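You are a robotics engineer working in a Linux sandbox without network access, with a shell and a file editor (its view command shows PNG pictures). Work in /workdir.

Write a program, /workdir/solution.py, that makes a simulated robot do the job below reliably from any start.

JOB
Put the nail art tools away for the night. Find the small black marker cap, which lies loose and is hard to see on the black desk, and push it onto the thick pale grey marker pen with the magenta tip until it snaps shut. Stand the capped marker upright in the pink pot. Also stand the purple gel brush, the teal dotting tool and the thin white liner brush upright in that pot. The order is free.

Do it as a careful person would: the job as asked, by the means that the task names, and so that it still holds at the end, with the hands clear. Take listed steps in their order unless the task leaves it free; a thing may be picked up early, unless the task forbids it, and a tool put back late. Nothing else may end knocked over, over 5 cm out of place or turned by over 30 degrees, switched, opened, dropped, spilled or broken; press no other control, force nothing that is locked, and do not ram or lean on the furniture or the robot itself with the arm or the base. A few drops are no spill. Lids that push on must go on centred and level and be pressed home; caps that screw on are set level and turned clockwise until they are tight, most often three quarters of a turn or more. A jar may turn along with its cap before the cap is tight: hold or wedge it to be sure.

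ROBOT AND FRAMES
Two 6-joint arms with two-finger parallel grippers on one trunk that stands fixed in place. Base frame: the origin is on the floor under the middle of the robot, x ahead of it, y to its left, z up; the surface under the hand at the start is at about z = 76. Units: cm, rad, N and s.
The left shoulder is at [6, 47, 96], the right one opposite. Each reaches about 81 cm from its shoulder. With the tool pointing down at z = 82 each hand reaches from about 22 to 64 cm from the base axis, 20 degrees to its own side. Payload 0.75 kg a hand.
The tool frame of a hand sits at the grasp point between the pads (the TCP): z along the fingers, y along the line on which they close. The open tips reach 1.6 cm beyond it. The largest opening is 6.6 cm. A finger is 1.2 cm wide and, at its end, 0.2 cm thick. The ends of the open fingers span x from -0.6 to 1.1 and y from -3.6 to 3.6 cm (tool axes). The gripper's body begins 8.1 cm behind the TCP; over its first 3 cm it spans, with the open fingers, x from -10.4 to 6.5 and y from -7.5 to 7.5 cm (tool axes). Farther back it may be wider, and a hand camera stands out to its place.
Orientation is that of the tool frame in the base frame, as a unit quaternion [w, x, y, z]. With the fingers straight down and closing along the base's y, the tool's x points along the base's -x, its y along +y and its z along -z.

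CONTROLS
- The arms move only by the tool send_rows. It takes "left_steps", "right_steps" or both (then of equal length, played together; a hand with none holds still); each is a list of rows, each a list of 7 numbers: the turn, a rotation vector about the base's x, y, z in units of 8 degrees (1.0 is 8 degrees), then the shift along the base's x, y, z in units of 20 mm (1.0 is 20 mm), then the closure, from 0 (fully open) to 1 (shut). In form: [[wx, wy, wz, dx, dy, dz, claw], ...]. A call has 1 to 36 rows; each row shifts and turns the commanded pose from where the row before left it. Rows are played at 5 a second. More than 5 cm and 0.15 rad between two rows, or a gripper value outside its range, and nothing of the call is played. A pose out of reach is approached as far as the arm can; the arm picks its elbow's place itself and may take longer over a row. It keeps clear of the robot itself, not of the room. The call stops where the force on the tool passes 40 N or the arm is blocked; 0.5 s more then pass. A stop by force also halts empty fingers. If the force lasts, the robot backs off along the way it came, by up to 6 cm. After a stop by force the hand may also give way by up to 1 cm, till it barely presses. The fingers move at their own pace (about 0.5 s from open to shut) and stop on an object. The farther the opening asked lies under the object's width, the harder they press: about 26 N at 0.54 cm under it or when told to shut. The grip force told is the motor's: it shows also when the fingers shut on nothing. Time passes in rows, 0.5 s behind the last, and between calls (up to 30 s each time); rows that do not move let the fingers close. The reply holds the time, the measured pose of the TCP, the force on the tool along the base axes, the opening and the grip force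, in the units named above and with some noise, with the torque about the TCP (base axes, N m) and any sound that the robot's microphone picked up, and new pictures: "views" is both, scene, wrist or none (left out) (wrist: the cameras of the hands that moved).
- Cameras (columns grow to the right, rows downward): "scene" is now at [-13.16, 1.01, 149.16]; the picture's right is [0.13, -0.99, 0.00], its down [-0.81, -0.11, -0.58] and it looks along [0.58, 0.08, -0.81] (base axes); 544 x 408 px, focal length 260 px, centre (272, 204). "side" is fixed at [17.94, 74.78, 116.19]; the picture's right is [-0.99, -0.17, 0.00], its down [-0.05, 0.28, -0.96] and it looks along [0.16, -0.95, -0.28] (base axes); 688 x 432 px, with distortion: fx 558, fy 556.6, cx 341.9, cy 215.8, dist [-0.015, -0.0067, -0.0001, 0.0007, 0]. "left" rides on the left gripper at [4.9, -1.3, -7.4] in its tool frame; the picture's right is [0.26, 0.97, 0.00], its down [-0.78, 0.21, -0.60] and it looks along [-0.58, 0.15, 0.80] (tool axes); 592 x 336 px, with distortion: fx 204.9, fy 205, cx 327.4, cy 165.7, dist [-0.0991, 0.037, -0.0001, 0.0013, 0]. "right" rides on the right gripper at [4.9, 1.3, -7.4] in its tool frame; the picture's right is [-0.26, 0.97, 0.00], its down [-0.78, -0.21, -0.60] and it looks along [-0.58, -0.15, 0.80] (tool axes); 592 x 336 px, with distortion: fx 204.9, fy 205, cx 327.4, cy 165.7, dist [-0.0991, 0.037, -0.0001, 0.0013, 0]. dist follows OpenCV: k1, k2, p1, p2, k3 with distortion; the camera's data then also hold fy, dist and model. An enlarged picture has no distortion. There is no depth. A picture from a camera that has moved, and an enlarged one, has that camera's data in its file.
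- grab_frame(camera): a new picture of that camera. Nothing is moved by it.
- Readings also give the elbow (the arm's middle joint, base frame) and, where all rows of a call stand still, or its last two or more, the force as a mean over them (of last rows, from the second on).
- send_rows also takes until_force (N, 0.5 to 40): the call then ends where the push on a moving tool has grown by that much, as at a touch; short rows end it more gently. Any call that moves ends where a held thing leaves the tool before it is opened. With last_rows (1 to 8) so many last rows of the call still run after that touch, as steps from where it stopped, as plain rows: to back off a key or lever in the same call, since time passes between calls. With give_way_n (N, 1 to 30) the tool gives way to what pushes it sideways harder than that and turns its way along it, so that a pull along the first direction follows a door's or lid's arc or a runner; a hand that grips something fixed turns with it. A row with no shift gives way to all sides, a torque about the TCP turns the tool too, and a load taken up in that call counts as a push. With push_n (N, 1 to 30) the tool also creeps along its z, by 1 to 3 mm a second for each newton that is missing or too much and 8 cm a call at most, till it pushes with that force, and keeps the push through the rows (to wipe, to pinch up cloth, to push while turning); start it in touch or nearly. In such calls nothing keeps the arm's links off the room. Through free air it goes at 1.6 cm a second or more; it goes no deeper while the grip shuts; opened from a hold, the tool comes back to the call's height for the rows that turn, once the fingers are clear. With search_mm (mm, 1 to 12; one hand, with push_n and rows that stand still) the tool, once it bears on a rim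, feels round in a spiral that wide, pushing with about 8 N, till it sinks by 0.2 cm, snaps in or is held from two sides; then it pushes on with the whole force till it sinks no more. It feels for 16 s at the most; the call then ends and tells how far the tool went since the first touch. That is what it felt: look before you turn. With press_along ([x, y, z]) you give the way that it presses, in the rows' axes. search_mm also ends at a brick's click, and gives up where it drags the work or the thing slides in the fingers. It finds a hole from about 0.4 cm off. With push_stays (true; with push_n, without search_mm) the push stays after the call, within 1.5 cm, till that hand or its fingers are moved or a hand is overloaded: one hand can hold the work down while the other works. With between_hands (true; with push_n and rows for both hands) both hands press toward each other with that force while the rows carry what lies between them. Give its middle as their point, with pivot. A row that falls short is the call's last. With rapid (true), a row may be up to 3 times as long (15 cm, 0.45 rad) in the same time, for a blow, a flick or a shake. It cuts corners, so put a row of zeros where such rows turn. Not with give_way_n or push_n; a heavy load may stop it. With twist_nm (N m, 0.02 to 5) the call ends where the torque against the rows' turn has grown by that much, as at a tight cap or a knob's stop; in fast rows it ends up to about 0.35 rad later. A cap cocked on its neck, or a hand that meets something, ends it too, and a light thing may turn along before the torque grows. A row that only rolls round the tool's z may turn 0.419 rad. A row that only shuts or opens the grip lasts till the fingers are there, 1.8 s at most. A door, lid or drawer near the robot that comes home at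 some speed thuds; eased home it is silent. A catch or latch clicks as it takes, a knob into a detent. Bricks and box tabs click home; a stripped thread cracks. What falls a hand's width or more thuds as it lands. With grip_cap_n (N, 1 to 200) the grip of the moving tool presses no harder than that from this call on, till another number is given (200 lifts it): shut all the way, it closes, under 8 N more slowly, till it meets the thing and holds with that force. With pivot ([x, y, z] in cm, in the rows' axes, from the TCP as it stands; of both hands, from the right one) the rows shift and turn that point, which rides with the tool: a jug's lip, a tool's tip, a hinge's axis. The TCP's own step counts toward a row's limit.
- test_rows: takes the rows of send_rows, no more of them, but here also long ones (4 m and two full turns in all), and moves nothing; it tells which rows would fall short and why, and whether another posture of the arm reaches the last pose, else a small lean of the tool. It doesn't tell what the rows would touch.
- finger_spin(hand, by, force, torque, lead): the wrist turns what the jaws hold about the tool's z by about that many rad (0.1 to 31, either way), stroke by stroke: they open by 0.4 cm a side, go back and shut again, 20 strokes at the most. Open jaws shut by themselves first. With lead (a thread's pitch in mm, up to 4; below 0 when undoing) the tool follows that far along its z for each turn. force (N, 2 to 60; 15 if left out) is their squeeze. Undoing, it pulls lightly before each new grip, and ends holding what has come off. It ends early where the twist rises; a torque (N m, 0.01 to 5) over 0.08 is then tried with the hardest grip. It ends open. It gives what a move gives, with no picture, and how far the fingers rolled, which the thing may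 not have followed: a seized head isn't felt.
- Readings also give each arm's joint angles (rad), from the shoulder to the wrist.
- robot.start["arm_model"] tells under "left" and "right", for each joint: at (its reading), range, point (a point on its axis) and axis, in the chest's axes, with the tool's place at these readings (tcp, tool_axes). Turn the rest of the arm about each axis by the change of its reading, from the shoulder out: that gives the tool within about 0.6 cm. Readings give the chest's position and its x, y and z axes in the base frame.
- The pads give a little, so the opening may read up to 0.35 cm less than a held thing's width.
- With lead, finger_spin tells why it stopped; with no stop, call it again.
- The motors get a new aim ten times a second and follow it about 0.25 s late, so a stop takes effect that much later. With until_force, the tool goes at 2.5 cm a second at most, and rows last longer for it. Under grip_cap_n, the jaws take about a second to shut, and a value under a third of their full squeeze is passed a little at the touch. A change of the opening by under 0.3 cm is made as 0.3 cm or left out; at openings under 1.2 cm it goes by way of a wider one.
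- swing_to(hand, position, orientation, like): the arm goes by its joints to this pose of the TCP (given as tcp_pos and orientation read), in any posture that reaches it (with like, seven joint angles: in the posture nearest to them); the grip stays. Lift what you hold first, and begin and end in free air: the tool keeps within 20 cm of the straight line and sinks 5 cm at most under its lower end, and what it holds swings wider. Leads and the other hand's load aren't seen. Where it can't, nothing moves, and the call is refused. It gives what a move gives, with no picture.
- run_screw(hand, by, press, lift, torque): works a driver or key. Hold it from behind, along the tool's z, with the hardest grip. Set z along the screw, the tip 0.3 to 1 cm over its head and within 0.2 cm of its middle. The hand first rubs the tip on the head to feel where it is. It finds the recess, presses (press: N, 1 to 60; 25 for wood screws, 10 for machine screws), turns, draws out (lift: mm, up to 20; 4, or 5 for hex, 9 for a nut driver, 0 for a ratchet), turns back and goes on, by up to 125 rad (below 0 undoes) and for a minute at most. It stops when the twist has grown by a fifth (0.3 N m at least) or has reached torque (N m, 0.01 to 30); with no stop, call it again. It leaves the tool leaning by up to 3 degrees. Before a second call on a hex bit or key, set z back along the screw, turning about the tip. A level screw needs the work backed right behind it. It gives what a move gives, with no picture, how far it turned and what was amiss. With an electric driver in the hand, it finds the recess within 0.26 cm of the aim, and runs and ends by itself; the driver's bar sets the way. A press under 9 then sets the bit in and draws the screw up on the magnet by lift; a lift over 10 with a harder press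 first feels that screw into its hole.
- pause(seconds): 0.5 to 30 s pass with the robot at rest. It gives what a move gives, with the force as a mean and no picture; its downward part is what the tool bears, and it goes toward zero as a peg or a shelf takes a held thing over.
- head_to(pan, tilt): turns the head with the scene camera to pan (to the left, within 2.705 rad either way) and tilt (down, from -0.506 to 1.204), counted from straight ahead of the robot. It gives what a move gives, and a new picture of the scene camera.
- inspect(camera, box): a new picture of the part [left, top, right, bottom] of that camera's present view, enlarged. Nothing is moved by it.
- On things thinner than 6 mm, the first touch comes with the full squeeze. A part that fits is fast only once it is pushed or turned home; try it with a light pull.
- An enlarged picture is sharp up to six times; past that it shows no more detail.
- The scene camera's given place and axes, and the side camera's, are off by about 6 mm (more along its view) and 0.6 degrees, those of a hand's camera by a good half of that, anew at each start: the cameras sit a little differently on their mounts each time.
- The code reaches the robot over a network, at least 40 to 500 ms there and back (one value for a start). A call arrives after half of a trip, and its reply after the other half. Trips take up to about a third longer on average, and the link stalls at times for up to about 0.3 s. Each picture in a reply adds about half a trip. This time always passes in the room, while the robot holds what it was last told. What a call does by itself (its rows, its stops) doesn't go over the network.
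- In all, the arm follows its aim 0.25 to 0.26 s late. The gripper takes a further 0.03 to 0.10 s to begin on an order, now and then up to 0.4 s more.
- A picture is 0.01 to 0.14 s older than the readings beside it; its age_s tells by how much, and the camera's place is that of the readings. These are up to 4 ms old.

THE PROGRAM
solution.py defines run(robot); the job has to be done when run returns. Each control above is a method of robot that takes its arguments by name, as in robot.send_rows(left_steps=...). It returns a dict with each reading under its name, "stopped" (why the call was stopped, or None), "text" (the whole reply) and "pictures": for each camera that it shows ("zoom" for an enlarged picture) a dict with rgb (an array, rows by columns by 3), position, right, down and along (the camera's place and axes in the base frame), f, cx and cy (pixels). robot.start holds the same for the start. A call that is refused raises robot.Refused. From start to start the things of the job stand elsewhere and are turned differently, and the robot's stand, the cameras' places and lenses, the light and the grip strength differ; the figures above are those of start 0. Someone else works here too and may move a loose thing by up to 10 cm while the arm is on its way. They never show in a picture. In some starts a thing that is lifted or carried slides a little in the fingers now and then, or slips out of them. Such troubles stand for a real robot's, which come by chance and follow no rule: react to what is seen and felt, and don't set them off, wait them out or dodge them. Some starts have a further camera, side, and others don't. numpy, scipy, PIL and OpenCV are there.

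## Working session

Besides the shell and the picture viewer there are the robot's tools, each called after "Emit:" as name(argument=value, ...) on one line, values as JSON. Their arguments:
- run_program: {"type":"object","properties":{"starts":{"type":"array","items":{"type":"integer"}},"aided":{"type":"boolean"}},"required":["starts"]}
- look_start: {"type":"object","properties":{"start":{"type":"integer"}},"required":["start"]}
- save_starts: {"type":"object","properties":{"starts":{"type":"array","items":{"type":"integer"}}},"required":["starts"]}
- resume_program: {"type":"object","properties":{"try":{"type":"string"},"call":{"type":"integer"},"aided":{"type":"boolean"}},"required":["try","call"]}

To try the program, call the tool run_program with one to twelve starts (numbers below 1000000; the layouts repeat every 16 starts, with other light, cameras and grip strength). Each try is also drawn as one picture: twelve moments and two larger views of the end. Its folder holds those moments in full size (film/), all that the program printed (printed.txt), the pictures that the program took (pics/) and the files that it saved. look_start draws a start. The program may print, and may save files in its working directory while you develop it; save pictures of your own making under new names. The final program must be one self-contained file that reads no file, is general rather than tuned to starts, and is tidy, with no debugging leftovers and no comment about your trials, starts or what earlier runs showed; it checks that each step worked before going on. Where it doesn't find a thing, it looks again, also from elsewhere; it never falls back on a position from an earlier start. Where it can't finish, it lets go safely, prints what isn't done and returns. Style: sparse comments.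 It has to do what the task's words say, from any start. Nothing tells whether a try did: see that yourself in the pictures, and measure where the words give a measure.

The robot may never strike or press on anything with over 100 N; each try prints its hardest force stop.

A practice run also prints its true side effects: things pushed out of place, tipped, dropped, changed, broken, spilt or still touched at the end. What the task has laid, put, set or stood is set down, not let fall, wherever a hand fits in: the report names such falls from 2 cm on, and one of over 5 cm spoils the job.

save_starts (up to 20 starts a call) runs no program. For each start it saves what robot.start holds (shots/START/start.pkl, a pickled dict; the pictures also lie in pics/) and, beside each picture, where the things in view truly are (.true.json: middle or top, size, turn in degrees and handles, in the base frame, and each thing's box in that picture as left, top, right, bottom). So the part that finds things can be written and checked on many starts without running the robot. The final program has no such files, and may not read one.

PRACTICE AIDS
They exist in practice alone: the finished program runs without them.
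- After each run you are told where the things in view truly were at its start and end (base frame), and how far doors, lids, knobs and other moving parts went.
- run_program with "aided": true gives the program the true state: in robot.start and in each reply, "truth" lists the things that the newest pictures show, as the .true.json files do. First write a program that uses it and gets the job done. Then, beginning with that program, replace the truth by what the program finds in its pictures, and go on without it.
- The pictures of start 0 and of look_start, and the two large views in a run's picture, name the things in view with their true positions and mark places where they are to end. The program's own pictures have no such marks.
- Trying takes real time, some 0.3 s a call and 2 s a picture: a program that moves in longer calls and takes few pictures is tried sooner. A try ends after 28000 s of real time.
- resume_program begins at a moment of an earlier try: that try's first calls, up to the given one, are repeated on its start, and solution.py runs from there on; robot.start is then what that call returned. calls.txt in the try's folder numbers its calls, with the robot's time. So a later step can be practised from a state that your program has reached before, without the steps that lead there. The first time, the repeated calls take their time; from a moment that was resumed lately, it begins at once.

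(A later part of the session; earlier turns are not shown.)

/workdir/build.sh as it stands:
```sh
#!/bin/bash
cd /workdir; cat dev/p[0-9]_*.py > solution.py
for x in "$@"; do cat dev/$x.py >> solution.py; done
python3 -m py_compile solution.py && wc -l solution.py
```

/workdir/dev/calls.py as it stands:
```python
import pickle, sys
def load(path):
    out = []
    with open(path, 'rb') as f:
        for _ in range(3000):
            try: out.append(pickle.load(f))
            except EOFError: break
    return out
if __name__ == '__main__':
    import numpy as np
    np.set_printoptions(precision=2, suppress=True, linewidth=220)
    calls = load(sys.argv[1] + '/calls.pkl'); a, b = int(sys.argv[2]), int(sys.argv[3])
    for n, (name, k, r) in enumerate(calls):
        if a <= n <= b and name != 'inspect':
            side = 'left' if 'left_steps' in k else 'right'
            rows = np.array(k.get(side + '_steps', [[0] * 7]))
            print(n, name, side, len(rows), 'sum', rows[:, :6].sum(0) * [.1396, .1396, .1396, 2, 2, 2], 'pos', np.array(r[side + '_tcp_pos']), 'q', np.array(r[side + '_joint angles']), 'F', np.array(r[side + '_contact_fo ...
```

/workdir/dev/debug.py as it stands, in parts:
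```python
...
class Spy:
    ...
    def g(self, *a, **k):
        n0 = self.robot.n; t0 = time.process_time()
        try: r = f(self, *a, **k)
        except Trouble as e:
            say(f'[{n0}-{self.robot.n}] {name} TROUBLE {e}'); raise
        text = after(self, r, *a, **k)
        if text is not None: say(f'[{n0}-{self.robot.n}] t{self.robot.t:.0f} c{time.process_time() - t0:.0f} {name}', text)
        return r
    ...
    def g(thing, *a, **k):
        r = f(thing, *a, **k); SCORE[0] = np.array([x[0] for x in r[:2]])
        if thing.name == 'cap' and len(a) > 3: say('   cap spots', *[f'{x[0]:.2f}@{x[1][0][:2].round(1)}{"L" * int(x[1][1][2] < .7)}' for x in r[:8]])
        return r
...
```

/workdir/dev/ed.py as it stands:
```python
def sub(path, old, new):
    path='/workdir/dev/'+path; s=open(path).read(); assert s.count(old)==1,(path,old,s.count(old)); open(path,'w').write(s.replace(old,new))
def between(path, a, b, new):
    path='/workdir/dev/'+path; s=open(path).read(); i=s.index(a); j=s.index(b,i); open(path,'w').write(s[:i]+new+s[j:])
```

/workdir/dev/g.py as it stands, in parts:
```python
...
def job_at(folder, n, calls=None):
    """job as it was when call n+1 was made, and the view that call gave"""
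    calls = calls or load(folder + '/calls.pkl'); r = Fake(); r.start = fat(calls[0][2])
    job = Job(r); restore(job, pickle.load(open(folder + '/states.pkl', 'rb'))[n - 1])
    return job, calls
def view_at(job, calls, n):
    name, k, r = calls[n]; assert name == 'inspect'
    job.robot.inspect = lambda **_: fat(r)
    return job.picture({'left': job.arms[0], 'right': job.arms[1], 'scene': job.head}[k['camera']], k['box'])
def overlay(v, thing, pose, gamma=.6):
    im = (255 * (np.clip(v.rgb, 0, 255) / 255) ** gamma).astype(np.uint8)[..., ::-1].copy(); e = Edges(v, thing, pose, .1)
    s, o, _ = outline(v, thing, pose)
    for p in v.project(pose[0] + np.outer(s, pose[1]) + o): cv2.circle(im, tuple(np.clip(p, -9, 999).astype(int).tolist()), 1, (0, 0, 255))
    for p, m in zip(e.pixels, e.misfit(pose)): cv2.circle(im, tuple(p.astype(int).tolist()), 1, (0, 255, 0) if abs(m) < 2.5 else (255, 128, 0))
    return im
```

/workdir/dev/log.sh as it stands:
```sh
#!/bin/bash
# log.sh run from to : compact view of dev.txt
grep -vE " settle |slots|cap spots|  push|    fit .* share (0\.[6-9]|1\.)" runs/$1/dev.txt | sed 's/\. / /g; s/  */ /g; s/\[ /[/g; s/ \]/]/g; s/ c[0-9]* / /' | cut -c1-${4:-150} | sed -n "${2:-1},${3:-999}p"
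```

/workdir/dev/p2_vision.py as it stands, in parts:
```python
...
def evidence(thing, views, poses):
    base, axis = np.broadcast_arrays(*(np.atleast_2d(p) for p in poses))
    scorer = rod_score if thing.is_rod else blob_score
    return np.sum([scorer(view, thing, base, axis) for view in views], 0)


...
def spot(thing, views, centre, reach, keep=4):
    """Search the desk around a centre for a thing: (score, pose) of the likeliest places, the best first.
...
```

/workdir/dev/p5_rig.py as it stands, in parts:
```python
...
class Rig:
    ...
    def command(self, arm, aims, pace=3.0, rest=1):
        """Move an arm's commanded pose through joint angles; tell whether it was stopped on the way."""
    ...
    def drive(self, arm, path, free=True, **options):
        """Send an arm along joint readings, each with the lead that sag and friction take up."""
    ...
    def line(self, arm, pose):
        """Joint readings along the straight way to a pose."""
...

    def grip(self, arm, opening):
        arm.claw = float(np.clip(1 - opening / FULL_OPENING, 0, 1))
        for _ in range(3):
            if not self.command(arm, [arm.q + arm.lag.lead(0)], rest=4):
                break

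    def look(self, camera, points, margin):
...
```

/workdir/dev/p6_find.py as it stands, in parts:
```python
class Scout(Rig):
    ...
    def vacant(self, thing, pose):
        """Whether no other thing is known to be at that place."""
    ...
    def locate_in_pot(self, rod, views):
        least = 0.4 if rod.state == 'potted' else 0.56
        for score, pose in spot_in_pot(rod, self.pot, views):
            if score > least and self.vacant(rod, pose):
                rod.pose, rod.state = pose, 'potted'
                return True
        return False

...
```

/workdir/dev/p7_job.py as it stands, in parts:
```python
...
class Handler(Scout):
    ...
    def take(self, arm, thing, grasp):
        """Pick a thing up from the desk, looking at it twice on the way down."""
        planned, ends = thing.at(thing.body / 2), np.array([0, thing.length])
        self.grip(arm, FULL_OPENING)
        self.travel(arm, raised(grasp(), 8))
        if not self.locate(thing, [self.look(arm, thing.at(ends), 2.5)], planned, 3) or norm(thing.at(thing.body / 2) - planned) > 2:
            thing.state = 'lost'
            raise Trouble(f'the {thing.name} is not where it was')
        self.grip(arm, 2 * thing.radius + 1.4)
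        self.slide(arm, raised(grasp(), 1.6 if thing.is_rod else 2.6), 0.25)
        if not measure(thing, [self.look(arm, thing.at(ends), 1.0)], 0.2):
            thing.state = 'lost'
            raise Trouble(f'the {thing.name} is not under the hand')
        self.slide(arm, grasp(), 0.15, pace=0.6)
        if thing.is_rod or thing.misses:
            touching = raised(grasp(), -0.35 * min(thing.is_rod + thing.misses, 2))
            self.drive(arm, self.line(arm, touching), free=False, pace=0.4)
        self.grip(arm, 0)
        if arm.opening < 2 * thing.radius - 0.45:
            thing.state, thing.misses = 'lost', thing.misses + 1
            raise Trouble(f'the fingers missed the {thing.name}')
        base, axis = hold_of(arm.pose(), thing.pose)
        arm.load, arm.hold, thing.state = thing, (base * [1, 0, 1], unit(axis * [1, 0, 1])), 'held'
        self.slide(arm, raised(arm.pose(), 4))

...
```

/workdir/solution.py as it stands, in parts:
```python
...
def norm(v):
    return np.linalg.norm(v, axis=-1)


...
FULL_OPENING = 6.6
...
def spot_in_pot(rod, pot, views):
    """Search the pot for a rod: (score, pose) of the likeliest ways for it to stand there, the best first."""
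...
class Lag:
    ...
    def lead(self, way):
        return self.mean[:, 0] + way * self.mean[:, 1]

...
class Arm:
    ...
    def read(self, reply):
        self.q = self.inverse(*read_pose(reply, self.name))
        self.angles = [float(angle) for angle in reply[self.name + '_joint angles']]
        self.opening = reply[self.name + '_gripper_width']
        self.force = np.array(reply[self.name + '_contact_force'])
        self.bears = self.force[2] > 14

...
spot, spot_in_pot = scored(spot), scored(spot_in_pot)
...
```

View /workdir/v/m.png

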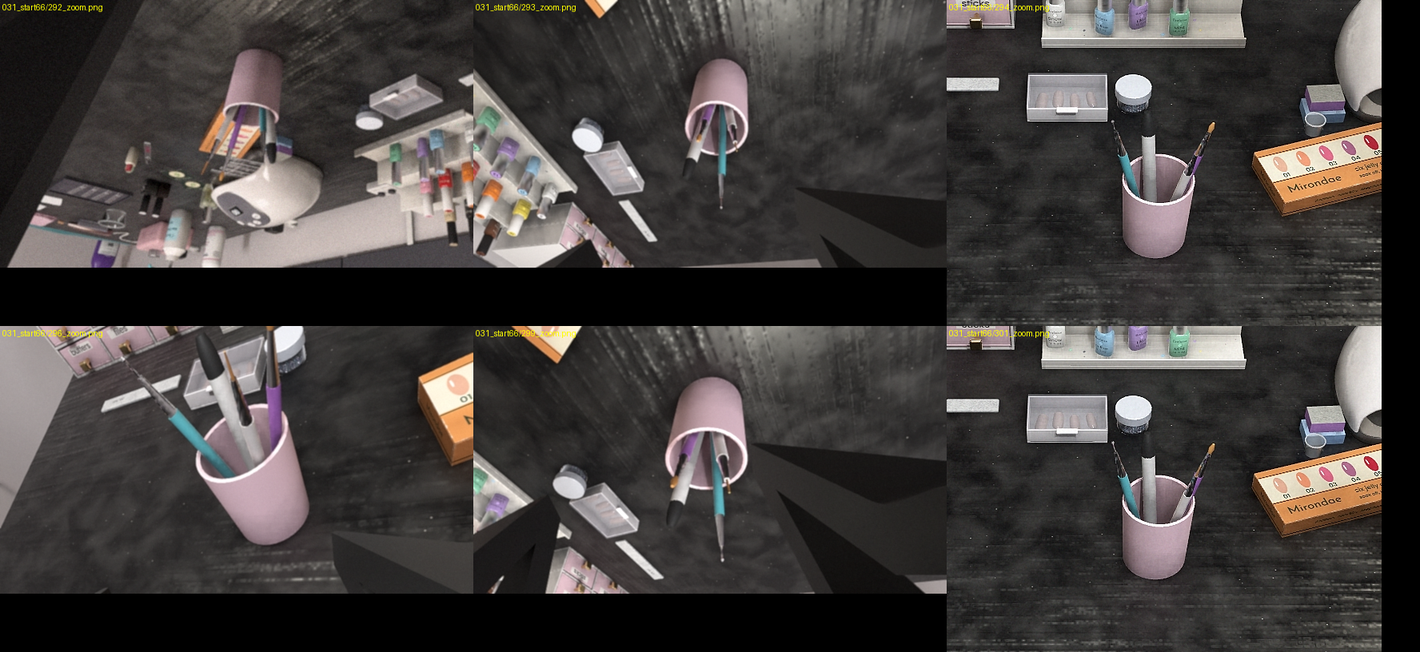

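```bash
cd /workdir && python3 - <<'EOF'
import sys
sys.path.insert(0,'dev')
from ed import *
sub('p5_rig.py', '''    def grip(self, arm, opening):
        arm.claw = float(np.clip(1 - opening / FULL_OPENING, 0, 1))
        for _ in range(3):
            if not self.command(arm, [arm.q + arm.lag.lead(0)], rest=4):
                break
''', '''    def relax(self, arm, rest=1):
        """Command an arm to where it is, so that it stops pushing; tell whether it was stopped."""
        return self.command(arm, [arm.q + arm.lag.lead(0)], rest=rest)

    def grip(self, arm, opening):
        arm.claw = float(np.clip(1 - opening / FULL_OPENING, 0, 1))
        for _ in range(3):
            if not self.relax(arm, 4):
                break
''')
sub('p7_job.py', '''            self.drive(arm, self.line(arm, touching), free=False, pace=0.4)
''', '''            self.drive(arm, self.line(arm, touching), free=False, pace=0.4)
            self.relax(arm)
''')
sub('p6_find.py', '''        least = 0.4 if rod.state == 'potted' else 0.56
        for score, pose in spot_in_pot(rod, self.pot, views):
            if score > least and self.vacant(rod, pose):
''', '''        for score, pose in spot_in_pot(rod, self.pot, views):
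            expected = rod.state == 'potted' and norm(pose[1] - rod.axis) < 0.25
            if score > (0.4 if expected else 0.56) and self.vacant(rod, pose):
''')
EOF
./build.sh state debug && python3 -c "import ast;ast.parse(open('solution.py').read())" && wc -l solution.py
```

```text
1869 solution.py
1869 solution.py
```

Emit:
run_program(starts=[73,74,75,76,77,78,79,80,81,82,91,107], aided=true)

```text
start 73: the program ran to its end; ended at 459 s after 274 calls; force stops 0; side effects: none; picture: runs/032_start73/film.png
truly, at the start (base frame, cm): marker pen middle [39.1, 5.0, 76.6], turned -90.0 degrees; brush pot middle [54.2, -5.2, 79.8], turned 176.0 degrees; gel brush middle [30.9, 13.0, 76.4], turned -90.0 degrees; dotting tool middle [30.7, -9.0, 76.4], turned -90.0 degrees; liner brush middle [45.7, 17.0, 76.4], turned -90.0 degrees; marker cap middle [45.0, -8.0, 77.1], turned -90.0 degrees; gel polish box lid middle [61.4, -25.8, 77.9], turned to -0.0 degrees (shut 0.0, open 150.0); gel polish box middle [61.6, -25.7, 76.9], turned -72.0 degrees; mixing cup middle [67.9, -23.8, 76.8], turned -90.0 degrees
truly, at the end (base frame, cm): marker pen middle [56.1, -5.8, 82.3], turned 56.0 degrees; brush pot middle [54.2, -5.2, 79.8], turned 176.0 degrees; gel brush middle [53.5, -2.8, 83.3], turned -1.0 degrees; dotting tool middle [54.9, -7.6, 83.5], turned -87.0 degrees; liner brush middle [52.0, -6.4, 83.5], turned -18.0 degrees; gel polish bottle middle [54.5, -47.7, 78.0], turned -46.0 degrees; gel polish box lid middle [61.4, -25.8, 77.9], turned to -0.0 degrees (shut 0.0, open 150.0); swatch stick middle [57.0, -47.9, 76.2], turned -64.0 degrees; gel polish box middle [61.6, -25.7, 76.9], turned -72.0 degrees; marker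 cap middle [57.1, -6.1, 87.6], turned 69.0 degrees; brush cap middle [56.6, -53.6, 76.8], turned 16.0 degrees
truly, parts that move: gel polish box lid turns from 0 (shut) to 150 (open) degrees: -0 at the start, -0 to -0 on the way, -0 at the end; nail tip case lid turns from 0 (shut) to 115 (open) degrees: -0 at the start, -0 to -0 on the way, -0 at the end; ten second key slides from 0 (shut) to 2 (open) mm: -0 at the start, -0 to -0 on the way, -0 at the end; thirty second key slides from 0 (shut) to 2 (open) mm: -0 at the start, -0 to -0 on the way, -0 at the end; sixty second key slides from 0 (shut) to 2 (open) mm: -0 at the start, -0 to -0 on the way, -0 at the end
Setback: the dotting tool is not under the hand.
The marker is capped and all four tools stand in the pot.

start 74: the program ran to its end; ended at 421 s after 242 calls; force stops 0; side effects: none; picture: runs/032_start74/film.png
truly, at the start (base frame, cm): marker pen middle [39.1, -5.0, 76.6], turned -90.0 degrees; brush pot middle [53.8, -3.5, 79.8], turned 52.0 degrees; gel brush middle [30.9, 3.0, 76.4], turned -90.0 degrees; dotting tool middle [30.7, -19.0, 76.4], turned -90.0 degrees; liner brush middle [45.7, 7.0, 76.4], turned -90.0 degrees; marker cap middle [45.0, -18.0, 77.1], turned -90.0 degrees
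truly, at the end (base frame, cm): marker pen middle [55.8, -4.2, 82.3], turned 80.0 degrees; brush pot middle [53.8, -3.5, 79.8], turned 52.0 degrees; gel brush middle [55.3, -1.5, 83.3], turned -10.0 degrees; dotting tool middle [54.3, -5.9, 83.5], turned 7.0 degrees; liner brush middle [51.3, -3.6, 83.5], turned 97.0 degrees; gel polish box lid middle [61.4, -35.8, 77.9], turned to -0.0 degrees (shut 0.0, open 150.0); gel polish box middle [61.6, -35.7, 76.9], turned -72.0 degrees; marker cap middle [56.8, -4.7, 87.5], turned 83.0 degrees; gel polish bottle middle [54.5, -57.7, 78.0], turned -46.0 degrees; mixing cup middle [67.9, -33.8, 76.8], turned -90.0 degrees; swatch stick middle [57.0, -57.9, 76.2], turned -64.0 degrees
truly, parts that move: gel polish box lid turns from 0 (shut) to 150 (open) degrees: -0 at the start, -0 to -0 on the way, -0 at the end; nail tip case lid turns from 0 (shut) to 115 (open) degrees: -0 at the start, -0 to -0 on the way, -0 at the end
Setback: the liner brush is not where it was.
The marker is capped and all four tools stand in the pot.

start 75: the program ran to its end; ended at 619 s after 307 calls; force stops 0; side effects: none; picture: runs/032_start75/film.png
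truly, at the start (base frame, cm): marker pen middle [39.1, -5.0, 76.6], turned -90.0 degrees; brush pot middle [42.4, -11.9, 79.8], turned 163.0 degrees; gel brush middle [30.9, 3.0, 76.4], turned -90.0 degrees; dotting tool middle [30.7, -19.0, 76.4], turned -90.0 degrees; liner brush middle [45.7, 7.0, 76.4], turned -90.0 degrees; marker cap middle [45.0, -18.0, 77.1], turned -90.0 degrees
truly, at the end (base frame, cm): marker pen middle [43.9, -13.1, 82.3], turned 53.0 degrees; brush pot middle [42.4, -11.9, 79.8], turned 163.0 degrees; gel brush middle [44.3, -10.4, 83.3], turned -22.0 degrees; dotting tool middle [42.0, -9.5, 83.5], turned 37.0 degrees; liner brush middle [40.0, -12.7, 83.5], turned -26.0 degrees; marker cap middle [44.7, -13.8, 87.6], turned -55.0 degrees; gel polish box lid middle [61.4, -35.8, 77.9], turned to -0.0 degrees (shut 0.0, open 150.0); gel polish box middle [61.6, -35.7, 76.9], turned -72.0 degrees; gel polish bottle middle [54.5, -57.7, 78.0], turned -46.0 degrees; mixing cup middle [67.9, -33.9, 76.8], turned -90.0 degrees; swatch stick middle [57.0, -57.9, 76.2], turned -64.0 degrees
truly, parts that move: gel polish box lid turns from 0 (shut) to 150 (open) degrees: -0 at the start, -0 to -0 on the way, -0 at the end; nail tip case lid turns from 0 (shut) to 115 (open) degrees: -0 at the start, -0 to -0 on the way, -0 at the end
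The marker is capped and all four tools stand in the pot.

start 76: the program ran to its end; ended at 572 s after 301 calls; force stops 0; side effects: none; picture: runs/032_start76/film.png
truly, at the start (base frame, cm): marker pen middle [39.1, -5.0, 76.6], turned -90.0 degrees; brush pot middle [53.3, -2.7, 79.8], turned -164.0 degrees; gel brush middle [30.9, 3.0, 76.4], turned -90.0 degrees; dotting tool middle [30.7, -19.0, 76.4], turned -90.0 degrees; liner brush middle [45.7, 7.0, 76.4], turned -90.0 degrees; marker cap middle [45.0, -18.0, 77.1], turned -90.0 degrees; gel polish box lid middle [61.4, -35.8, 77.9], turned to -0.0 degrees (shut 0.0, open 150.0); gel polish box middle [61.6, -35.7, 76.9], turned -72.0 degrees
truly, at the end (base frame, cm): marker pen middle [55.3, -3.4, 82.3], turned 54.0 degrees; brush pot middle [53.3, -2.7, 79.8], turned -164.0 degrees; gel brush middle [51.9, -0.7, 83.2], turned -16.0 degrees; dotting tool middle [53.7, -5.1, 83.5], turned 16.0 degrees; liner brush middle [50.9, -2.8, 83.5], turned 77.0 degrees; gel polish box lid middle [61.4, -35.8, 77.9], turned to -0.0 degrees (shut 0.0, open 150.0); gel polish box middle [61.6, -35.7, 76.9], turned -72.0 degrees; marker cap middle [56.3, -3.8, 87.5], turned 89.0 degrees; gel polish bottle middle [54.5, -57.7, 78.0], turned -46.0 degrees; mixing cup middle [67.9, -33.9, 76.8], turned -90.0 degrees; swatch stick middle [57.0, -57.9, 76.2], turned -64.0 degrees
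truly, parts that move: gel polish box lid turns from 0 (shut) to 150 (open) degrees: -0 at the start, -0 to -0 on the way, -0 at the end; nail tip case lid turns from 0 (shut) to 115 (open) degrees: -0 at the start, -0 to -0 on the way, -0 at the end
Setback: the marker is not under the hand.
Setback: the pot is not where it was.
The marker is capped and all four tools stand in the pot.

start 77: the program ran to its end; ended at 516 s after 266 calls; force stops 0; side effects: none; picture: runs/032_start77/film.png
truly, at the start (base frame, cm): marker pen middle [39.1, 10.0, 76.6], turned -90.0 degrees; brush pot middle [51.5, 1.5, 79.8], turned -115.0 degrees; gel brush middle [30.9, 18.0, 76.4], turned -90.0 degrees; dotting tool middle [30.7, -4.0, 76.4], turned -90.0 degrees; liner brush middle [45.7, 22.0, 76.4], turned -90.0 degrees; marker cap middle [45.0, -3.0, 77.1], turned -90.0 degrees; gel polish box lid middle [61.4, -20.8, 77.9], turned to -0.0 degrees (shut 0.0, open 150.0); gel polish box middle [61.6, -20.7, 76.9], turned -72.0 degrees; mixing cup middle [67.9, -18.8, 76.8], turned -90.0 degrees; nail tip case lid middle [71.9, 7.0, 77.9], turned to -0.0 degrees (shut 0.0, open 115.0)
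truly, at the end (base frame, cm): marker pen middle [46.3, 2.9, 82.3], turned 106.0 degrees; brush pot middle [44.3, 2.8, 79.8], turned -111.0 degrees; gel brush middle [44.9, 0.4, 83.3], turned -9.0 degrees; dotting tool middle [44.7, 5.2, 83.4], turned 8.0 degrees; liner brush middle [42.1, 1.4, 83.5], turned -18.0 degrees; gel polish bottle middle [54.5, -42.7, 78.0], turned -46.0 degrees; swatch stick middle [57.0, -42.9, 76.2], turned -64.0 degrees; marker cap middle [47.4, 2.8, 87.5], turned -12.0 degrees; brush cap middle [56.6, -48.6, 76.8], turned 16.0 degrees; gel polish box lid middle [61.4, -20.8, 77.9], turned to -0.0 degrees (shut 0.0, open 150.0); gel polish box middle [61.6, -20.7, 76.9], turned -72.0 degrees
truly, parts that move: gel polish box lid turns from 0 (shut) to 150 (open) degrees: -0 at the start, -0 to -0 on the way, -0 at the end; nail tip case lid turns from 0 (shut) to 115 (open) degrees: -0 at the start, -0 to -0 on the way, -0 at the end
The marker is capped and all four tools stand in the pot.

start 78: the program ran to its end; ended at 404 s after 238 calls; force stops 0; side effects: none; picture: runs/032_start78/film.png
truly, at the start (base frame, cm): marker pen middle [39.1, -5.0, 76.6], turned -90.0 degrees; brush pot middle [50.6, -7.6, 79.8], turned 98.0 degrees; gel brush middle [30.9, 3.0, 76.4], turned -90.0 degrees; dotting tool middle [30.7, -19.0, 76.4], turned -90.0 degrees; liner brush middle [45.7, 7.0, 76.4], turned -90.0 degrees; marker cap middle [45.0, -18.0, 77.1], turned -90.0 degrees; gel polish box lid middle [61.4, -35.8, 77.9], turned to -0.0 degrees (shut 0.0, open 150.0); gel polish box middle [61.6, -35.7, 76.9], turned -72.0 degrees; mixing cup middle [67.9, -33.8, 76.8], turned -90.0 degrees
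truly, at the end (base frame, cm): marker pen middle [52.2, -8.8, 82.3], turned 74.0 degrees; brush pot middle [50.6, -7.6, 79.8], turned 98.0 degrees; gel brush middle [51.8, -5.4, 83.3], turned 15.0 degrees; dotting tool middle [50.4, -10.0, 83.5], turned -1.0 degrees; liner brush middle [48.3, -6.7, 83.5], turned -73.0 degrees; marker cap middle [53.1, -9.5, 87.6], turned -42.0 degrees; gel polish box lid middle [61.4, -35.8, 77.9], turned to -0.0 degrees (shut 0.0, open 150.0); gel polish box middle [61.6, -35.7, 76.9], turned -72.0 degrees; gel polish bottle middle [54.5, -57.7, 78.0], turned -46.0 degrees; mixing cup middle [67.9, -33.8, 76.8], turned -90.0 degrees; swatch stick middle [57.0, -57.9, 76.2], turned -64.0 degrees
truly, parts that move: gel polish box lid turns from 0 (shut) to 150 (open) degrees: -0 at the start, -0 to -0 on the way, -0 at the end; nail tip case lid turns from 0 (shut) to 115 (open) degrees: -0 at the start, -0 to -0 on the way, -0 at the end
The marker is capped and all four tools stand in the pot.

start 79: the program ran to its end; ended at 418 s after 234 calls; force stops 0; side effects: none; picture: runs/032_start79/film.png
truly, at the start (base frame, cm): marker pen middle [39.1, 5.0, 76.6], turned -90.0 degrees; brush pot middle [50.8, 1.5, 79.8], turned 176.0 degrees; gel brush middle [30.9, 13.0, 76.4], turned -90.0 degrees; dotting tool middle [30.7, -9.0, 76.4], turned -90.0 degrees; liner brush middle [45.7, 17.0, 76.4], turned -90.0 degrees; marker cap middle [45.0, -8.0, 77.1], turned -90.0 degrees
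truly, at the end (base frame, cm): marker pen middle [52.8, 1.4, 82.3], turned 93.0 degrees; brush pot middle [50.8, 1.5, 79.8], turned 176.0 degrees; gel brush middle [51.2, 3.9, 83.3], turned 13.0 degrees; dotting tool middle [51.1, -1.0, 83.5], turned 21.0 degrees; liner brush middle [48.2, 1.7, 83.5], turned -62.0 degrees; gel polish bottle middle [54.5, -47.7, 78.0], turned -46.0 degrees; gel polish box lid middle [61.4, -25.8, 77.9], turned to -0.0 degrees (shut 0.0, open 150.0); swatch stick middle [57.0, -47.9, 76.2], turned -64.0 degrees; gel polish box middle [61.6, -25.7, 76.9], turned -72.0 degrees; marker cap middle [54.1, 1.3, 87.5], turned 0.0 degrees; brush cap middle [56.6, -53.6, 76.8], turned 16.0 degrees
truly, parts that move: gel polish box lid turns from 0 (shut) to 150 (open) degrees: -0 at the start, -0 to -0 on the way, -0 at the end; nail tip case lid turns from 0 (shut) to 115 (open) degrees: -0 at the start, -0 to -0 on the way, -0 at the end; ten second key slides from 0 (shut) to 2 (open) mm: -0 at the start, -0 to -0 on the way, -0 at the end
The marker is capped and all four tools stand in the pot.

start 80: the program ran to its end; ended at 431 s after 247 calls; force stops 0; side effects: none; picture: runs/032_start80/film.png
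truly, at the start (base frame, cm): marker pen middle [39.1, 5.0, 76.6], turned -90.0 degrees; brush pot middle [52.6, 2.2, 79.8], turned -162.0 degrees; gel brush middle [30.9, 13.0, 76.4], turned -90.0 degrees; dotting tool middle [30.7, -9.0, 76.4], turned -90.0 degrees; liner brush middle [45.7, 17.0, 76.4], turned -90.0 degrees; marker cap middle [45.0, -8.0, 77.1], turned -90.0 degrees; gel polish box lid middle [61.4, -25.8, 77.9], turned to -0.0 degrees (shut 0.0, open 150.0); gel polish box middle [61.6, -25.7, 76.9], turned -72.0 degrees; mixing cup middle [67.9, -23.8, 76.8], turned -90.0 degrees
truly, at the end (base frame, cm): marker pen middle [54.6, 2.1, 82.3], turned 140.0 degrees; brush pot middle [52.6, 2.2, 79.8], turned -162.0 degrees; gel brush middle [53.9, 4.3, 83.4], turned 0.0 degrees; dotting tool middle [53.0, -0.2, 83.5], turned -81.0 degrees; liner brush middle [50.2, 3.0, 83.5], turned -68.0 degrees; gel polish bottle middle [54.5, -47.7, 78.0], turned -46.0 degrees; gel polish box lid middle [61.4, -25.8, 77.9], turned to -0.0 degrees (shut 0.0, open 150.0); swatch stick middle [57.0, -47.9, 76.2], turned -64.0 degrees; gel polish box middle [61.6, -25.7, 76.9], turned -72.0 degrees; brush cap middle [56.6, -53.6, 76.8], turned 16.0 degrees; marker cap middle [55.7, 2.1, 87.5], turned 122.0 degrees
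truly, parts that move: gel polish box lid turns from 0 (shut) to 150 (open) degrees: -0 at the start, -0 to -0 on the way, -0 at the end; nail tip case lid turns from 0 (shut) to 115 (open) degrees: -0 at the start, -0 to -0 on the way, -0 at the end
The marker is capped and all four tools stand in the pot.

start 81: the program ran to its end; ended at 472 s after 246 calls; force stops 0; side effects: none; picture: runs/032_start81/film.png
truly, at the start (base frame, cm): marker pen middle [39.1, 0.0, 76.6], turned -90.0 degrees; brush pot middle [51.9, 0.6, 79.8], turned -139.0 degrees; gel brush middle [30.9, 8.0, 76.4], turned -90.0 degrees; dotting tool middle [30.7, -14.0, 76.4], turned -90.0 degrees; liner brush middle [45.7, 12.0, 76.4], turned -90.0 degrees; marker cap middle [45.0, -13.0, 77.1], turned -90.0 degrees; gel polish box lid middle [61.4, -30.8, 77.9], turned to -0.0 degrees (shut 0.0, open 150.0); gel polish box middle [61.6, -30.7, 76.9], turned -72.0 degrees
truly, at the end (base frame, cm): marker pen middle [53.9, 0.5, 82.3], turned 107.0 degrees; brush pot middle [51.9, 0.6, 79.8], turned -139.0 degrees; gel brush middle [52.3, 3.0, 83.3], turned 10.0 degrees; dotting tool middle [52.6, -1.8, 83.5], turned -4.0 degrees; liner brush middle [49.9, -1.0, 83.6], turned -20.0 degrees; gel polish box lid middle [61.4, -30.8, 77.9], turned to -0.0 degrees (shut 0.0, open 150.0); gel polish bottle middle [54.5, -52.7, 78.0], turned -46.0 degrees; gel polish box middle [61.6, -30.7, 76.9], turned -72.0 degrees; swatch stick middle [57.0, -52.9, 76.2], turned -64.0 degrees; marker cap middle [55.1, 0.5, 87.5], turned 91.0 degrees; brush cap middle [56.6, -58.6, 76.8], turned 16.0 degrees; mixing cup middle [67.9, -28.8, 76.8], turned -90.0 degrees
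truly, parts that move: gel polish box lid turns from 0 (shut) to 150 (open) degrees: -0 at the start, -0 to -0 on the way, -0 at the end; nail tip case lid turns from 0 (shut) to 115 (open) degrees: -0 at the start, -0 to -0 on the way, -0 at the end
The marker is capped and all four tools stand in the pot.

start 82: the program ran to its end; ended at 583 s after 270 calls; force stops 0; side effects: none; picture: runs/032_start82/film.png
truly, at the start (base frame, cm): marker pen middle [39.1, 5.0, 76.6], turned -90.0 degrees; brush pot middle [53.2, -6.5, 79.8], turned 163.0 degrees; gel brush middle [30.9, 13.0, 76.4], turned -90.0 degrees; dotting tool middle [30.7, -9.0, 76.4], turned -90.0 degrees; liner brush middle [45.7, 17.0, 76.4], turned -90.0 degrees; marker cap middle [45.0, -8.0, 77.1], turned -90.0 degrees
truly, at the end (base frame, cm): marker pen middle [52.8, -14.5, 82.3], turned 123.0 degrees; brush pot middle [50.9, -14.4, 79.8], turned 162.0 degrees; gel brush middle [52.2, -12.4, 83.3], turned -19.0 degrees; dotting tool middle [51.3, -16.9, 83.5], turned 10.0 degrees; liner brush middle [48.4, -13.6, 83.5], turned -70.0 degrees; marker cap middle [53.9, -14.5, 87.5], turned 104.0 degrees; gel polish bottle middle [54.5, -47.7, 78.0], turned -46.0 degrees; gel polish box lid middle [61.4, -25.8, 77.9], turned to -0.0 degrees (shut 0.0, open 150.0); swatch stick middle [57.0, -47.9, 76.2], turned -64.0 degrees; gel polish box middle [61.6, -25.7, 76.9], turned -72.0 degrees; brush cap middle [56.6, -53.6, 76.8], turned 16.0 degrees
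truly, parts that move: gel polish box lid turns from 0 (shut) to 150 (open) degrees: -0 at the start, -0 to -0 on the way, -0 at the end; nail tip case lid turns from 0 (shut) to 115 (open) degrees: -0 at the start, -0 to -0 on the way, -0 at the end; ten second key slides from 0 (shut) to 2 (open) mm: -0 at the start, -0 to -0 on the way, -0 at the end; thirty second key slides from 0 (shut) to 2 (open) mm: -0 at the start, -0 to -0 on the way, -0 at the end; sixty second key slides from 0 (shut) to 2 (open) mm: -0 at the start, -0 to -0 on the way, -0 at the end; low heat key slides from 0 (shut) to 2 (open) mm: -0 at the start, -0 to -0 on the way, -0 at the end
Setback: the pot is not where it was.
The marker is capped and all four tools stand in the pot.

start 91: the program ran to its end; ended at 487 s after 276 calls; force stops 0; side effects: none; picture: runs/032_start91/film.png
truly, at the start (base frame, cm): marker pen middle [39.1, -5.0, 76.6], turned -90.0 degrees; brush pot middle [42.4, -11.9, 79.8], turned 163.0 degrees; gel brush middle [30.9, 3.0, 76.4], turned -90.0 degrees; dotting tool middle [30.7, -19.0, 76.4], turned -90.0 degrees; liner brush middle [45.7, 7.0, 76.4], turned -90.0 degrees; marker cap middle [45.0, -18.0, 77.1], turned -90.0 degrees
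truly, at the end (base frame, cm): marker pen middle [44.4, -12.3, 82.3], turned 67.0 degrees; brush pot middle [42.4, -11.9, 79.8], turned 163.0 degrees; gel brush middle [42.4, -9.4, 83.3], turned -23.0 degrees; dotting tool middle [40.4, -13.3, 83.5], turned -31.0 degrees; liner brush middle [40.0, -11.1, 83.4], turned -33.0 degrees; marker cap middle [45.4, -12.4, 87.6], turned -40.0 degrees; gel polish box lid middle [61.4, -35.8, 77.9], turned to -0.0 degrees (shut 0.0, open 150.0); gel polish box middle [61.6, -35.7, 76.9], turned -72.0 degrees; gel polish bottle middle [54.5, -57.7, 78.0], turned -46.0 degrees; mixing cup middle [67.9, -33.8, 76.8], turned -90.0 degrees; swatch stick middle [57.0, -57.9, 76.2], turned -64.0 degrees
truly, parts that move: gel polish box lid turns from 0 (shut) to 150 (open) degrees: -0 at the start, -0 to -0 on the way, -0 at the end; nail tip case lid turns from 0 (shut) to 115 (open) degrees: -0 at the start, -0 to -0 on the way, -0 at the end
The marker is capped and all four tools stand in the pot.

start 107: the program ran to its end; ended at 444 s after 242 calls; force stops 0; side effects: none; picture: runs/032_start107/film.png
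truly, at the start (base frame, cm): marker pen middle [39.1, -5.0, 76.6], turned -90.0 degrees; brush pot middle [42.4, -11.9, 79.8], turned 163.0 degrees; gel brush middle [30.9, 3.0, 76.4], turned -90.0 degrees; dotting tool middle [30.7, -19.0, 76.4], turned -90.0 degrees; liner brush middle [45.7, 7.0, 76.4], turned -90.0 degrees; marker cap middle [45.0, -18.0, 77.1], turned -90.0 degrees
truly, at the end (base frame, cm): marker pen middle [44.3, -12.2, 82.3], turned 61.0 degrees; brush pot middle [42.4, -11.9, 79.8], turned 163.0 degrees; gel brush middle [42.7, -9.5, 83.3], turned 37.0 degrees; dotting tool middle [42.1, -14.4, 83.5], turned -28.0 degrees; liner brush middle [40.0, -12.7, 83.6], turned -41.0 degrees; marker cap middle [45.6, -12.5, 87.5], turned -46.0 degrees; gel polish box lid middle [61.4, -35.8, 77.9], turned to -0.0 degrees (shut 0.0, open 150.0); gel polish box middle [61.6, -35.7, 76.9], turned -72.0 degrees; gel polish bottle middle [54.5, -57.7, 78.0], turned -46.0 degrees; mixing cup middle [67.9, -33.9, 76.8], turned -90.0 degrees; swatch stick middle [57.0, -57.9, 76.2], turned -64.0 degrees
truly, parts that move: gel polish box lid turns from 0 (shut) to 150 (open) degrees: -0 at the start, -0 to -0 on the way, -0 at the end; nail tip case lid turns from 0 (shut) to 115 (open) degrees: -0 at the start, -0 to -0 on the way, -0 at the end
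The marker is capped and all four tools stand in the pot.
```

```bash
cd /workdir && for s in 76 82; do echo == $s; dev/log.sh 032_start$s 1 999 140 | grep -B6 -A7 "pot is not where" ; done; echo == 77;  dev/log.sh 032_start77 1 999 120 | grep -E " pot |let_go|watch|take " | head -14
cat > dev/t_pot.py <<'EOF'
import sys, numpy as np
sys.path.insert(0, 'dev')
from calls import load
for d in sys.argv[1:]:
    last = None
    for n, (name, k, r) in enumerate(load(d + '/calls.pkl')):
        for t in r.get('truth', []):
            if t['name'] == 'brush pot':
                c = np.array(t['centre'])
                if last is not None and np.linalg.norm(c - last[1]) > 0.3:
                    print(d, 'calls', last[0], n, last[1], c, 'tcps', r.get('left_tcp_pos'), r.get('right_tcp_pos'))
                last = n, c
EOF
timeout 100 python3 dev/t_pot.py runs/032_start76 runs/032_start77 runs/032_start82
```

```text
== 76
== 82
== 77
[4-4] t7 locate True [0.96 0.96] pot [51.37 0.65 79.75] ax [0 0 1.] d [-0.13 -0.85 -0.05] tilt 0
[38-38] t114 locate True [0.96 0.96] pot [51.18 1.54 79.75] ax [0 0 1.] d [-0.32 0.04 -0.05] tilt 0
[48-48] t137 locate True [0.96 0.96] pot [44.07 2.87 79.75] ax [0 0 1.] d [-0.23 0.07 -0.05] tilt 0
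[48-64] t166 take left marker [39.02 10.17 80.17] ax [-1 0 0.01] d [-0.08 -0.03 -0.03] tilt 89 grasp [8.2 0.44 0] hold [
[73-83] t196 take right cap [44.82 -2.95 81.16] ax [0.01 -0 1] d [-0.18 -0.05 -0.04] tilt 1 grasp [1.75 0.55] hold [0.65
[112-114] t241 let_go right on
[121-122] t264 watch_pot right tcp [39.86 -9.96 107.9] eye [37.23 -17.18 112.46] room 5.6
[125-125] t264 locate True [0.92 0.92] pot [44.28 2.84 79.75] ax [0 0 1.] d [-0.02 0.04 -0.05] tilt 0
[132-134] t280 let_go left potted
[139-139] t286 locate True [0.75 0.75] pot [44.11 2.9 79.75] ax [0 0 1.] d [-0.19 0.1 -0.05] tilt 0
[142-142] t293 locate True [0.91 0.91] pot [44.06 2.87 79.75] ax [0 0 1.] d [-0.24 0.07 -0.05] tilt 0
[145-145] t293 locate True [0.74 0.74] pot [44.07 2.91 79.75] ax [0 0 1.] d [-0.23 0.11 -0.05] tilt 0
[145-160] t318 take left gel brush [30.91 17.96 80.7] ax [-1 0.01 -0] d [-0.09 -0.04 -0] tilt 90 grasp [9.2 0.3 -0.05] h
[162-163] t332 watch_pot right tcp [37.66 -11.99 108.64] eye [36.5 -19.65 113.09] room 6.0
runs/032_start77 calls 44 45 [51.5  1.5 79.8] [44.3  2.8 79.8] tcps [30.43, 33.28, 101.57] [45.34, -7.85, 86.11]
runs/032_start82 calls 69 70 [53.2 -6.5 79.8] [ 51.6 -12.   79.8] tcps [37.84, 5.15, 84.17] [43.86, -7.97, 85.13]
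runs/032_start82 calls 70 71 [ 51.6 -12.   79.8] [ 50.9 -14.4  79.8] tcps [37.84, 5.14, 84.17] [45.1, -8.46, 85.81]
```

```bash
cd /workdir && for s in 76 82; do echo == $s; dev/log.sh 032_start$s 1 999 130 | grep -B3 -A5 -E "False .* pot$" | head -34; done
```

```text
== 76
[230-231] t445 watch_pot right tcp [45.99 -18.25 109.37] eye [44.39 -25.93 113.54] room 6.0
[233-234] t445 check_hold 0.46 liner brush [51.98 -4.45 91.85] ax [-0.14 -0.13 0.98] d [0.38 -0.25 -0.15] tilt 11 hold [-8.05 0.25
[234-234] t445 locate True [0.79 0.79] pot [53.73 -3 79.75] ax [0 0 1.] d [0.43 -0.3 -0.05] tilt 0
[239-239] t452 locate False [0.66 0.66] pot
[241-241] t452 locate False [0.65 0.37] pot
[243-246] t460 check_hold 0.11 liner brush [52.27 -4.54 92.59] ax [-0.16 -0.13 0.98] d [0.37 -0.24 -0.11] tilt 12 hold [-7.95 0.28
[252-254] t481 let_go left loose
[243-254] t481 put_down left
[257-257] t487 locate True [0.83 0.44] pot [53.34 -2.8 79.75] ax [0 0 1.] d [0.04 -0.1 -0.05] tilt 0
[257-257] t487 locate True [0.62 0.62] liner brush [37.09 -0.42 76.4] ax [-1 0.01 0] d [0.09 -0.12 0] tilt 90
== 82
[102-104] t252 neck_shows False
[108-109] t269 watch_pot right tcp [47.88 -16.78 104.07] eye [46.35 -23.88 107.86] room 6.0
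[111-112] t269 check_hold 0.13 marker [54.75 -6.51 92.09] ax [0.17 -0.01 0.99] d [-0.15 -0.31 0.19] tilt 10 hold [-6.86 -0.07 4.64
[112-112] t269 locate False [] pot
[114-114] t269 locate False [0.65 0.59] pot
[116-119] t278 check_hold 0.06 marker [54.8 -6.58 92.53] ax [0.16 0 0.99] d [-0.1 -0.28 0.23] tilt 9 hold [-6.86 -0.08 4.65] [0.9 
[122-124] t296 let_go left loose
[116-124] t296 put_down left
[127-127] t302 locate True [0.96 0.96] pot [50.43 -14.34 79.75] ax [0 0 1.] d [-0.47 0.06 -0.05] tilt 0
[131-131] t311 locate True [0.91 0.67] marker [38.23 0.36 76.58] ax [-1 -0 0.] d [-0.37 -0.04 -0.02] tilt 90
--
[141-142] t341 watch_pot left tcp [43.13 0.7 108.4] eye [43.02 7.29 112.79] room 6.0
[144-145] t341 check_hold 0.09 marker [52.11 -14.37 91.43] ax [0.18 0 0.98] d [0.01 0.13 0.23] tilt 10 hold [-7.04 0.08 4.86] [0.9
[145-145] t341 locate True [0.87 0.87] pot [50.89 -14.51 79.75] ax [0 0 1.] d [-0.01 -0.11 -0.05] tilt 0
[151-151] t351 locate False [0.62 0.62] pot
[151-153] t358 let_go right potted
[158-158] t365 locate True [0.71 0.71] pot [50.66 -14.61 79.75] ax [0 0 1.] d [-0.24 -0.21 -0.05] tilt 0
[158-158] t365 locate_in_pot True [0.56 0.48] marker [52.54 -14.49 82.53] ax [0.19 0.01 0.98] d [-0.26 0.01 0.23] tilt 12 butt [0.
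[160-160] t371 locate True [0.94 0.94] pot [50.43 -14.33 79.75] ax [0 0 1.] d [-0.47 0.07 -0.05] tilt 0
 fit pot share 0.58 x [0.06 0.17]
```

```bash
cd /workdir && grep -n -A14 "^def missing" dev/p2_vision.py; grep -n -A32 "^def spot(" dev/p2_vision.py; cat runs/03[012]_start*/dev.txt | grep -E "locate (True|False) .* pot" | grep -v locate_in_pot | sed -E 's/.*locate (True|False) \[ *([0-9.]*).*/\1 \2/' | awk '{printf "%s %.1f\n",$1,int($2*20)/20}' | sort | uniq -c
```

```text
254:def missing(thing, views):
255-    """Whether the views show a thing's place, and show that it is not there."""
256-    total, weight = evidence(thing, views, thing.pose)[:, 0]
257-    return weight > 6 and total < 0.35 * weight
258-
259-
260-def climb(score, start, spread, rounds=6, count=90):
261-    """Random search with a shrinking spread for the best score near a start."""
262-    rng = np.random.default_rng(0)
263-    best, spread = np.array(start, float), np.array(spread, float)
264-    for k in range(rounds):
265-        trials = best + rng.normal(size=(count, len(best))) * spread * 0.62 ** k
266-        trials[0] = best
267-        scores = score(trials)
268-        best = trials[scores.argmax()]
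490:def spot(thing, views, centre, reach, keep=4):
491-    """Search the desk around a centre for a thing: (score, pose) of the likeliest places, the best first.
492-
493-    One view cannot tell a standing cap from a lying one, so then it is taken to rest as it did.
494-    """
495-    postures, found = [thing.is_rod], []
496-    if thing.name == 'cap':
497-        postures = [False, True] if len(views) > 1 or thing.base is None else [thing.axis[2] < 0.7]
498-    for lying in postures:
499-        family = thing.lying if lying else thing.standing
500-        spread = np.array([0.3, 0.3, 0.5 / thing.length] if lying else [0.15 * thing.radius + 0.1] * 2)
501-        handicap = 0.06 if lying and not thing.is_rod else 0
502-        trials = desk_trials(thing, views, centre, reach, lying)
503-        found += [(score - handicap, family(x)) for score, x in search(thing, views, family, trials, spread, keep)]
504-    return sorted(found, key=lambda item: -item[0])
505-
506-
507-def spot_in_pot(rod, pot, views):
508-    """Search the pot for a rod: (score, pose) of the likeliest ways for it to stand there, the best first."""
509-    def family(x):
510-        butt, mouth = (pot.base + x[..., k:k + 2] @ [X, Y] + Z * height for k, height in ((0, POT_FLOOR), (2, pot.length)))
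511-        return butt, unit(mouth - butt)
512-
513-    def strayed(x):
514-        if rod.state != 'potted':
515-            return 0
516-        butt, mouth = (rod.at(np.array([0, pot.length])) - pot.base)[:, :2]
517-        return np.minimum(0.25 * norm(x[..., :2] - butt), 0.3) + np.minimum(0.025 * norm(x[..., 2:] - mouth) ** 2, 0.07)
518-
519-    trials = grid(span(-2.5, 2.5, 0.5), span(-2.5, 2.5, 0.5), np.arange(48) * np.pi / 24)
520-    trials = trials[norm(trials[:, :2]) < 2.6]
521-    trials = np.c_[trials[:, :2], heading(trials[:, 2])[:, :2] * (POT_MOUTH - rod.radius)]
522-    found = search(rod, views, family, trials, np.array([0.4, 0.4, 0.25, 0.25]), penalty=strayed)
      1 False 0.0
      1 False 0.3
      1 False 0.4
     14 False 0.5
     27 False 0.6
      8 False 0.7
    190 True 0.7
    290 True 0.8
    172 True 0.9
```

```bash
cd /workdir && cat dev/g.py | head -50; ls runs/032_start76/ | grep -E "fit_2(3[4-9]|4[01])"; ls runs/032_start82 | grep -E "fit_11[1-5]"; sed -n 232,253p dev/p2_vision.py
```

```text
import sys, pickle, numpy as np
sys.path.insert(0,'/workdir/dev'); from calls import load
np.set_printoptions(precision=2, suppress=True, linewidth=220)
exec(''.join(open(f'/workdir/dev/{p}.py').read() for p in('p1_core','p2_vision','p3_arm','p4_cal','p5_rig','p6_find','p7_job','state')))
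def fat(r): return dict(r, pictures={k: dict(p, rgb=cv2.imdecode(p['rgb'], 1)) for k, p in r.get('pictures', {}).items()})
class Fake:
    class Refused(Exception): pass
def job_at(folder, n, calls=None):
    """job as it was when call n+1 was made, and the view that call gave"""
    calls = calls or load(folder + '/calls.pkl'); r = Fake(); r.start = fat(calls[0][2])
    job = Job(r); restore(job, pickle.load(open(folder + '/states.pkl', 'rb'))[n - 1])
    return job, calls
def view_at(job, calls, n):
    name, k, r = calls[n]; assert name == 'inspect'
    job.robot.inspect = lambda **_: fat(r)
    return job.picture({'left': job.arms[0], 'right': job.arms[1], 'scene': job.head}[k['camera']], k['box'])
def overlay(v, thing, pose, gamma=.6):
    im = (255 * (np.clip(v.rgb, 0, 255) / 255) ** gamma).astype(np.uint8)[..., ::-1].copy(); e = Edges(v, thing, pose, .1)
    s, o, _ = outline(v, thing, pose)
    for p in v.project(pose[0] + np.outer(s, pose[1]) + o): cv2.circle(im, tuple(np.clip(p, -9, 999).astype(int).tolist()), 1, (0, 0, 255))
    for p, m in zip(e.pixels, e.misfit(pose)): cv2.circle(im, tuple(p.astype(int).tolist()), 1, (0, 255, 0) if abs(m) < 2.5 else (255, 128, 0))
    return im
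fit_234_117_lin_left.jpg
fit_234_118_lin_right.jpg
fit_234_119_lin_scene.jpg
fit_234_120_pot_right.jpg
fit_234_121_pot_scene.jpg
fit_112_027_mar_left.jpg
fit_112_028_mar_right.jpg
fit_112_029_mar_scene.jpg
    out = (u * side + v * rise) * step
    inner = view.value(thing.colour, edge - out)
    if thing.name == 'cap':
        core = base[:, None] + axis[:, None] * thing.body * np.array([[0.25], [0.45], [0.65]])
        inner = np.minimum(inner, view.value(thing.colour, core).min(1, keepdims=True) + 0.15)
    seen = view.shows(edge + out, thing.colour)
    scores = np.clip(inner - view.value(thing.colour, edge + out), -0.3, 0.4) / 0.4
    return (scores * seen).sum(1), seen.sum(1)


def evidence(thing, views, poses):
    base, axis = np.broadcast_arrays(*(np.atleast_2d(p) for p in poses))
    scorer = rod_score if thing.is_rod else blob_score
    return np.sum([scorer(view, thing, base, axis) for view in views], 0)


def match(thing, views, poses):
    """Score of each pose, 1 at best; poses that are mostly hidden score low."""
    total, weight = evidence(thing, views, poses)
    return total / np.maximum(weight + len(views) ** 0.5, (9 if thing.is_rod else 17) * len(views) ** 0.5)
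```

```bash
cd /workdir && cat > dev/t_potmiss.py <<'EOF'
exec(open('/workdir/dev/g.py').read())
ims = []
for folder, ns in (('runs/032_start76', (238, 239)), ('runs/032_start76', (240, 241)), ('runs/032_start82', (113, 114))):
    job, calls = job_at(folder, ns[0])
    views = [view_at(job, calls, n) for n in ns]
    print(folder, job.pot.base, [evidence(job.pot, [v], job.pot.pose)[:, 0] for v in views], [(round(s, 2), p[0]) for s, p in spot(job.pot, views, job.pot.base[:2], 14)[:2]])
    ims += [cv2.resize(overlay(v, job.pot, job.pot.pose), (480, 320)) for v in views]
cv2.imwrite('v/m.png', np.vstack([np.hstack(ims[0::2]), np.hstack(ims[1::2])]))
EOF
timeout 200 python3 dev/t_potmiss.py
```

```text
runs/032_start76 [53.73 -3.   76.  ] [array([ 7.46, 19.  ]), array([0.06, 3.  ])] [(np.float64(0.66), array([53.45, -2.73, 76.  ])), (np.float64(0.21), array([54.5 ,  2.89, 76.  ]))]
runs/032_start76 [53.73 -3.   76.  ] [array([ 8.75, 19.  ]), array([0.13, 3.  ])] [(np.float64(0.65), array([53.21, -2.93, 76.  ])), (np.float64(0.37), array([52.87, -4.24, 76.  ]))]
runs/032_start82 [52.79 -6.52 76.  ] [array([ 0.1, 22. ]), array([ 0., 22.])] [(np.float64(0.65), array([ 50.17, -14.21,  76.  ])), (np.float64(0.59), array([ 50.72, -14.25,  76.  ]))]
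```

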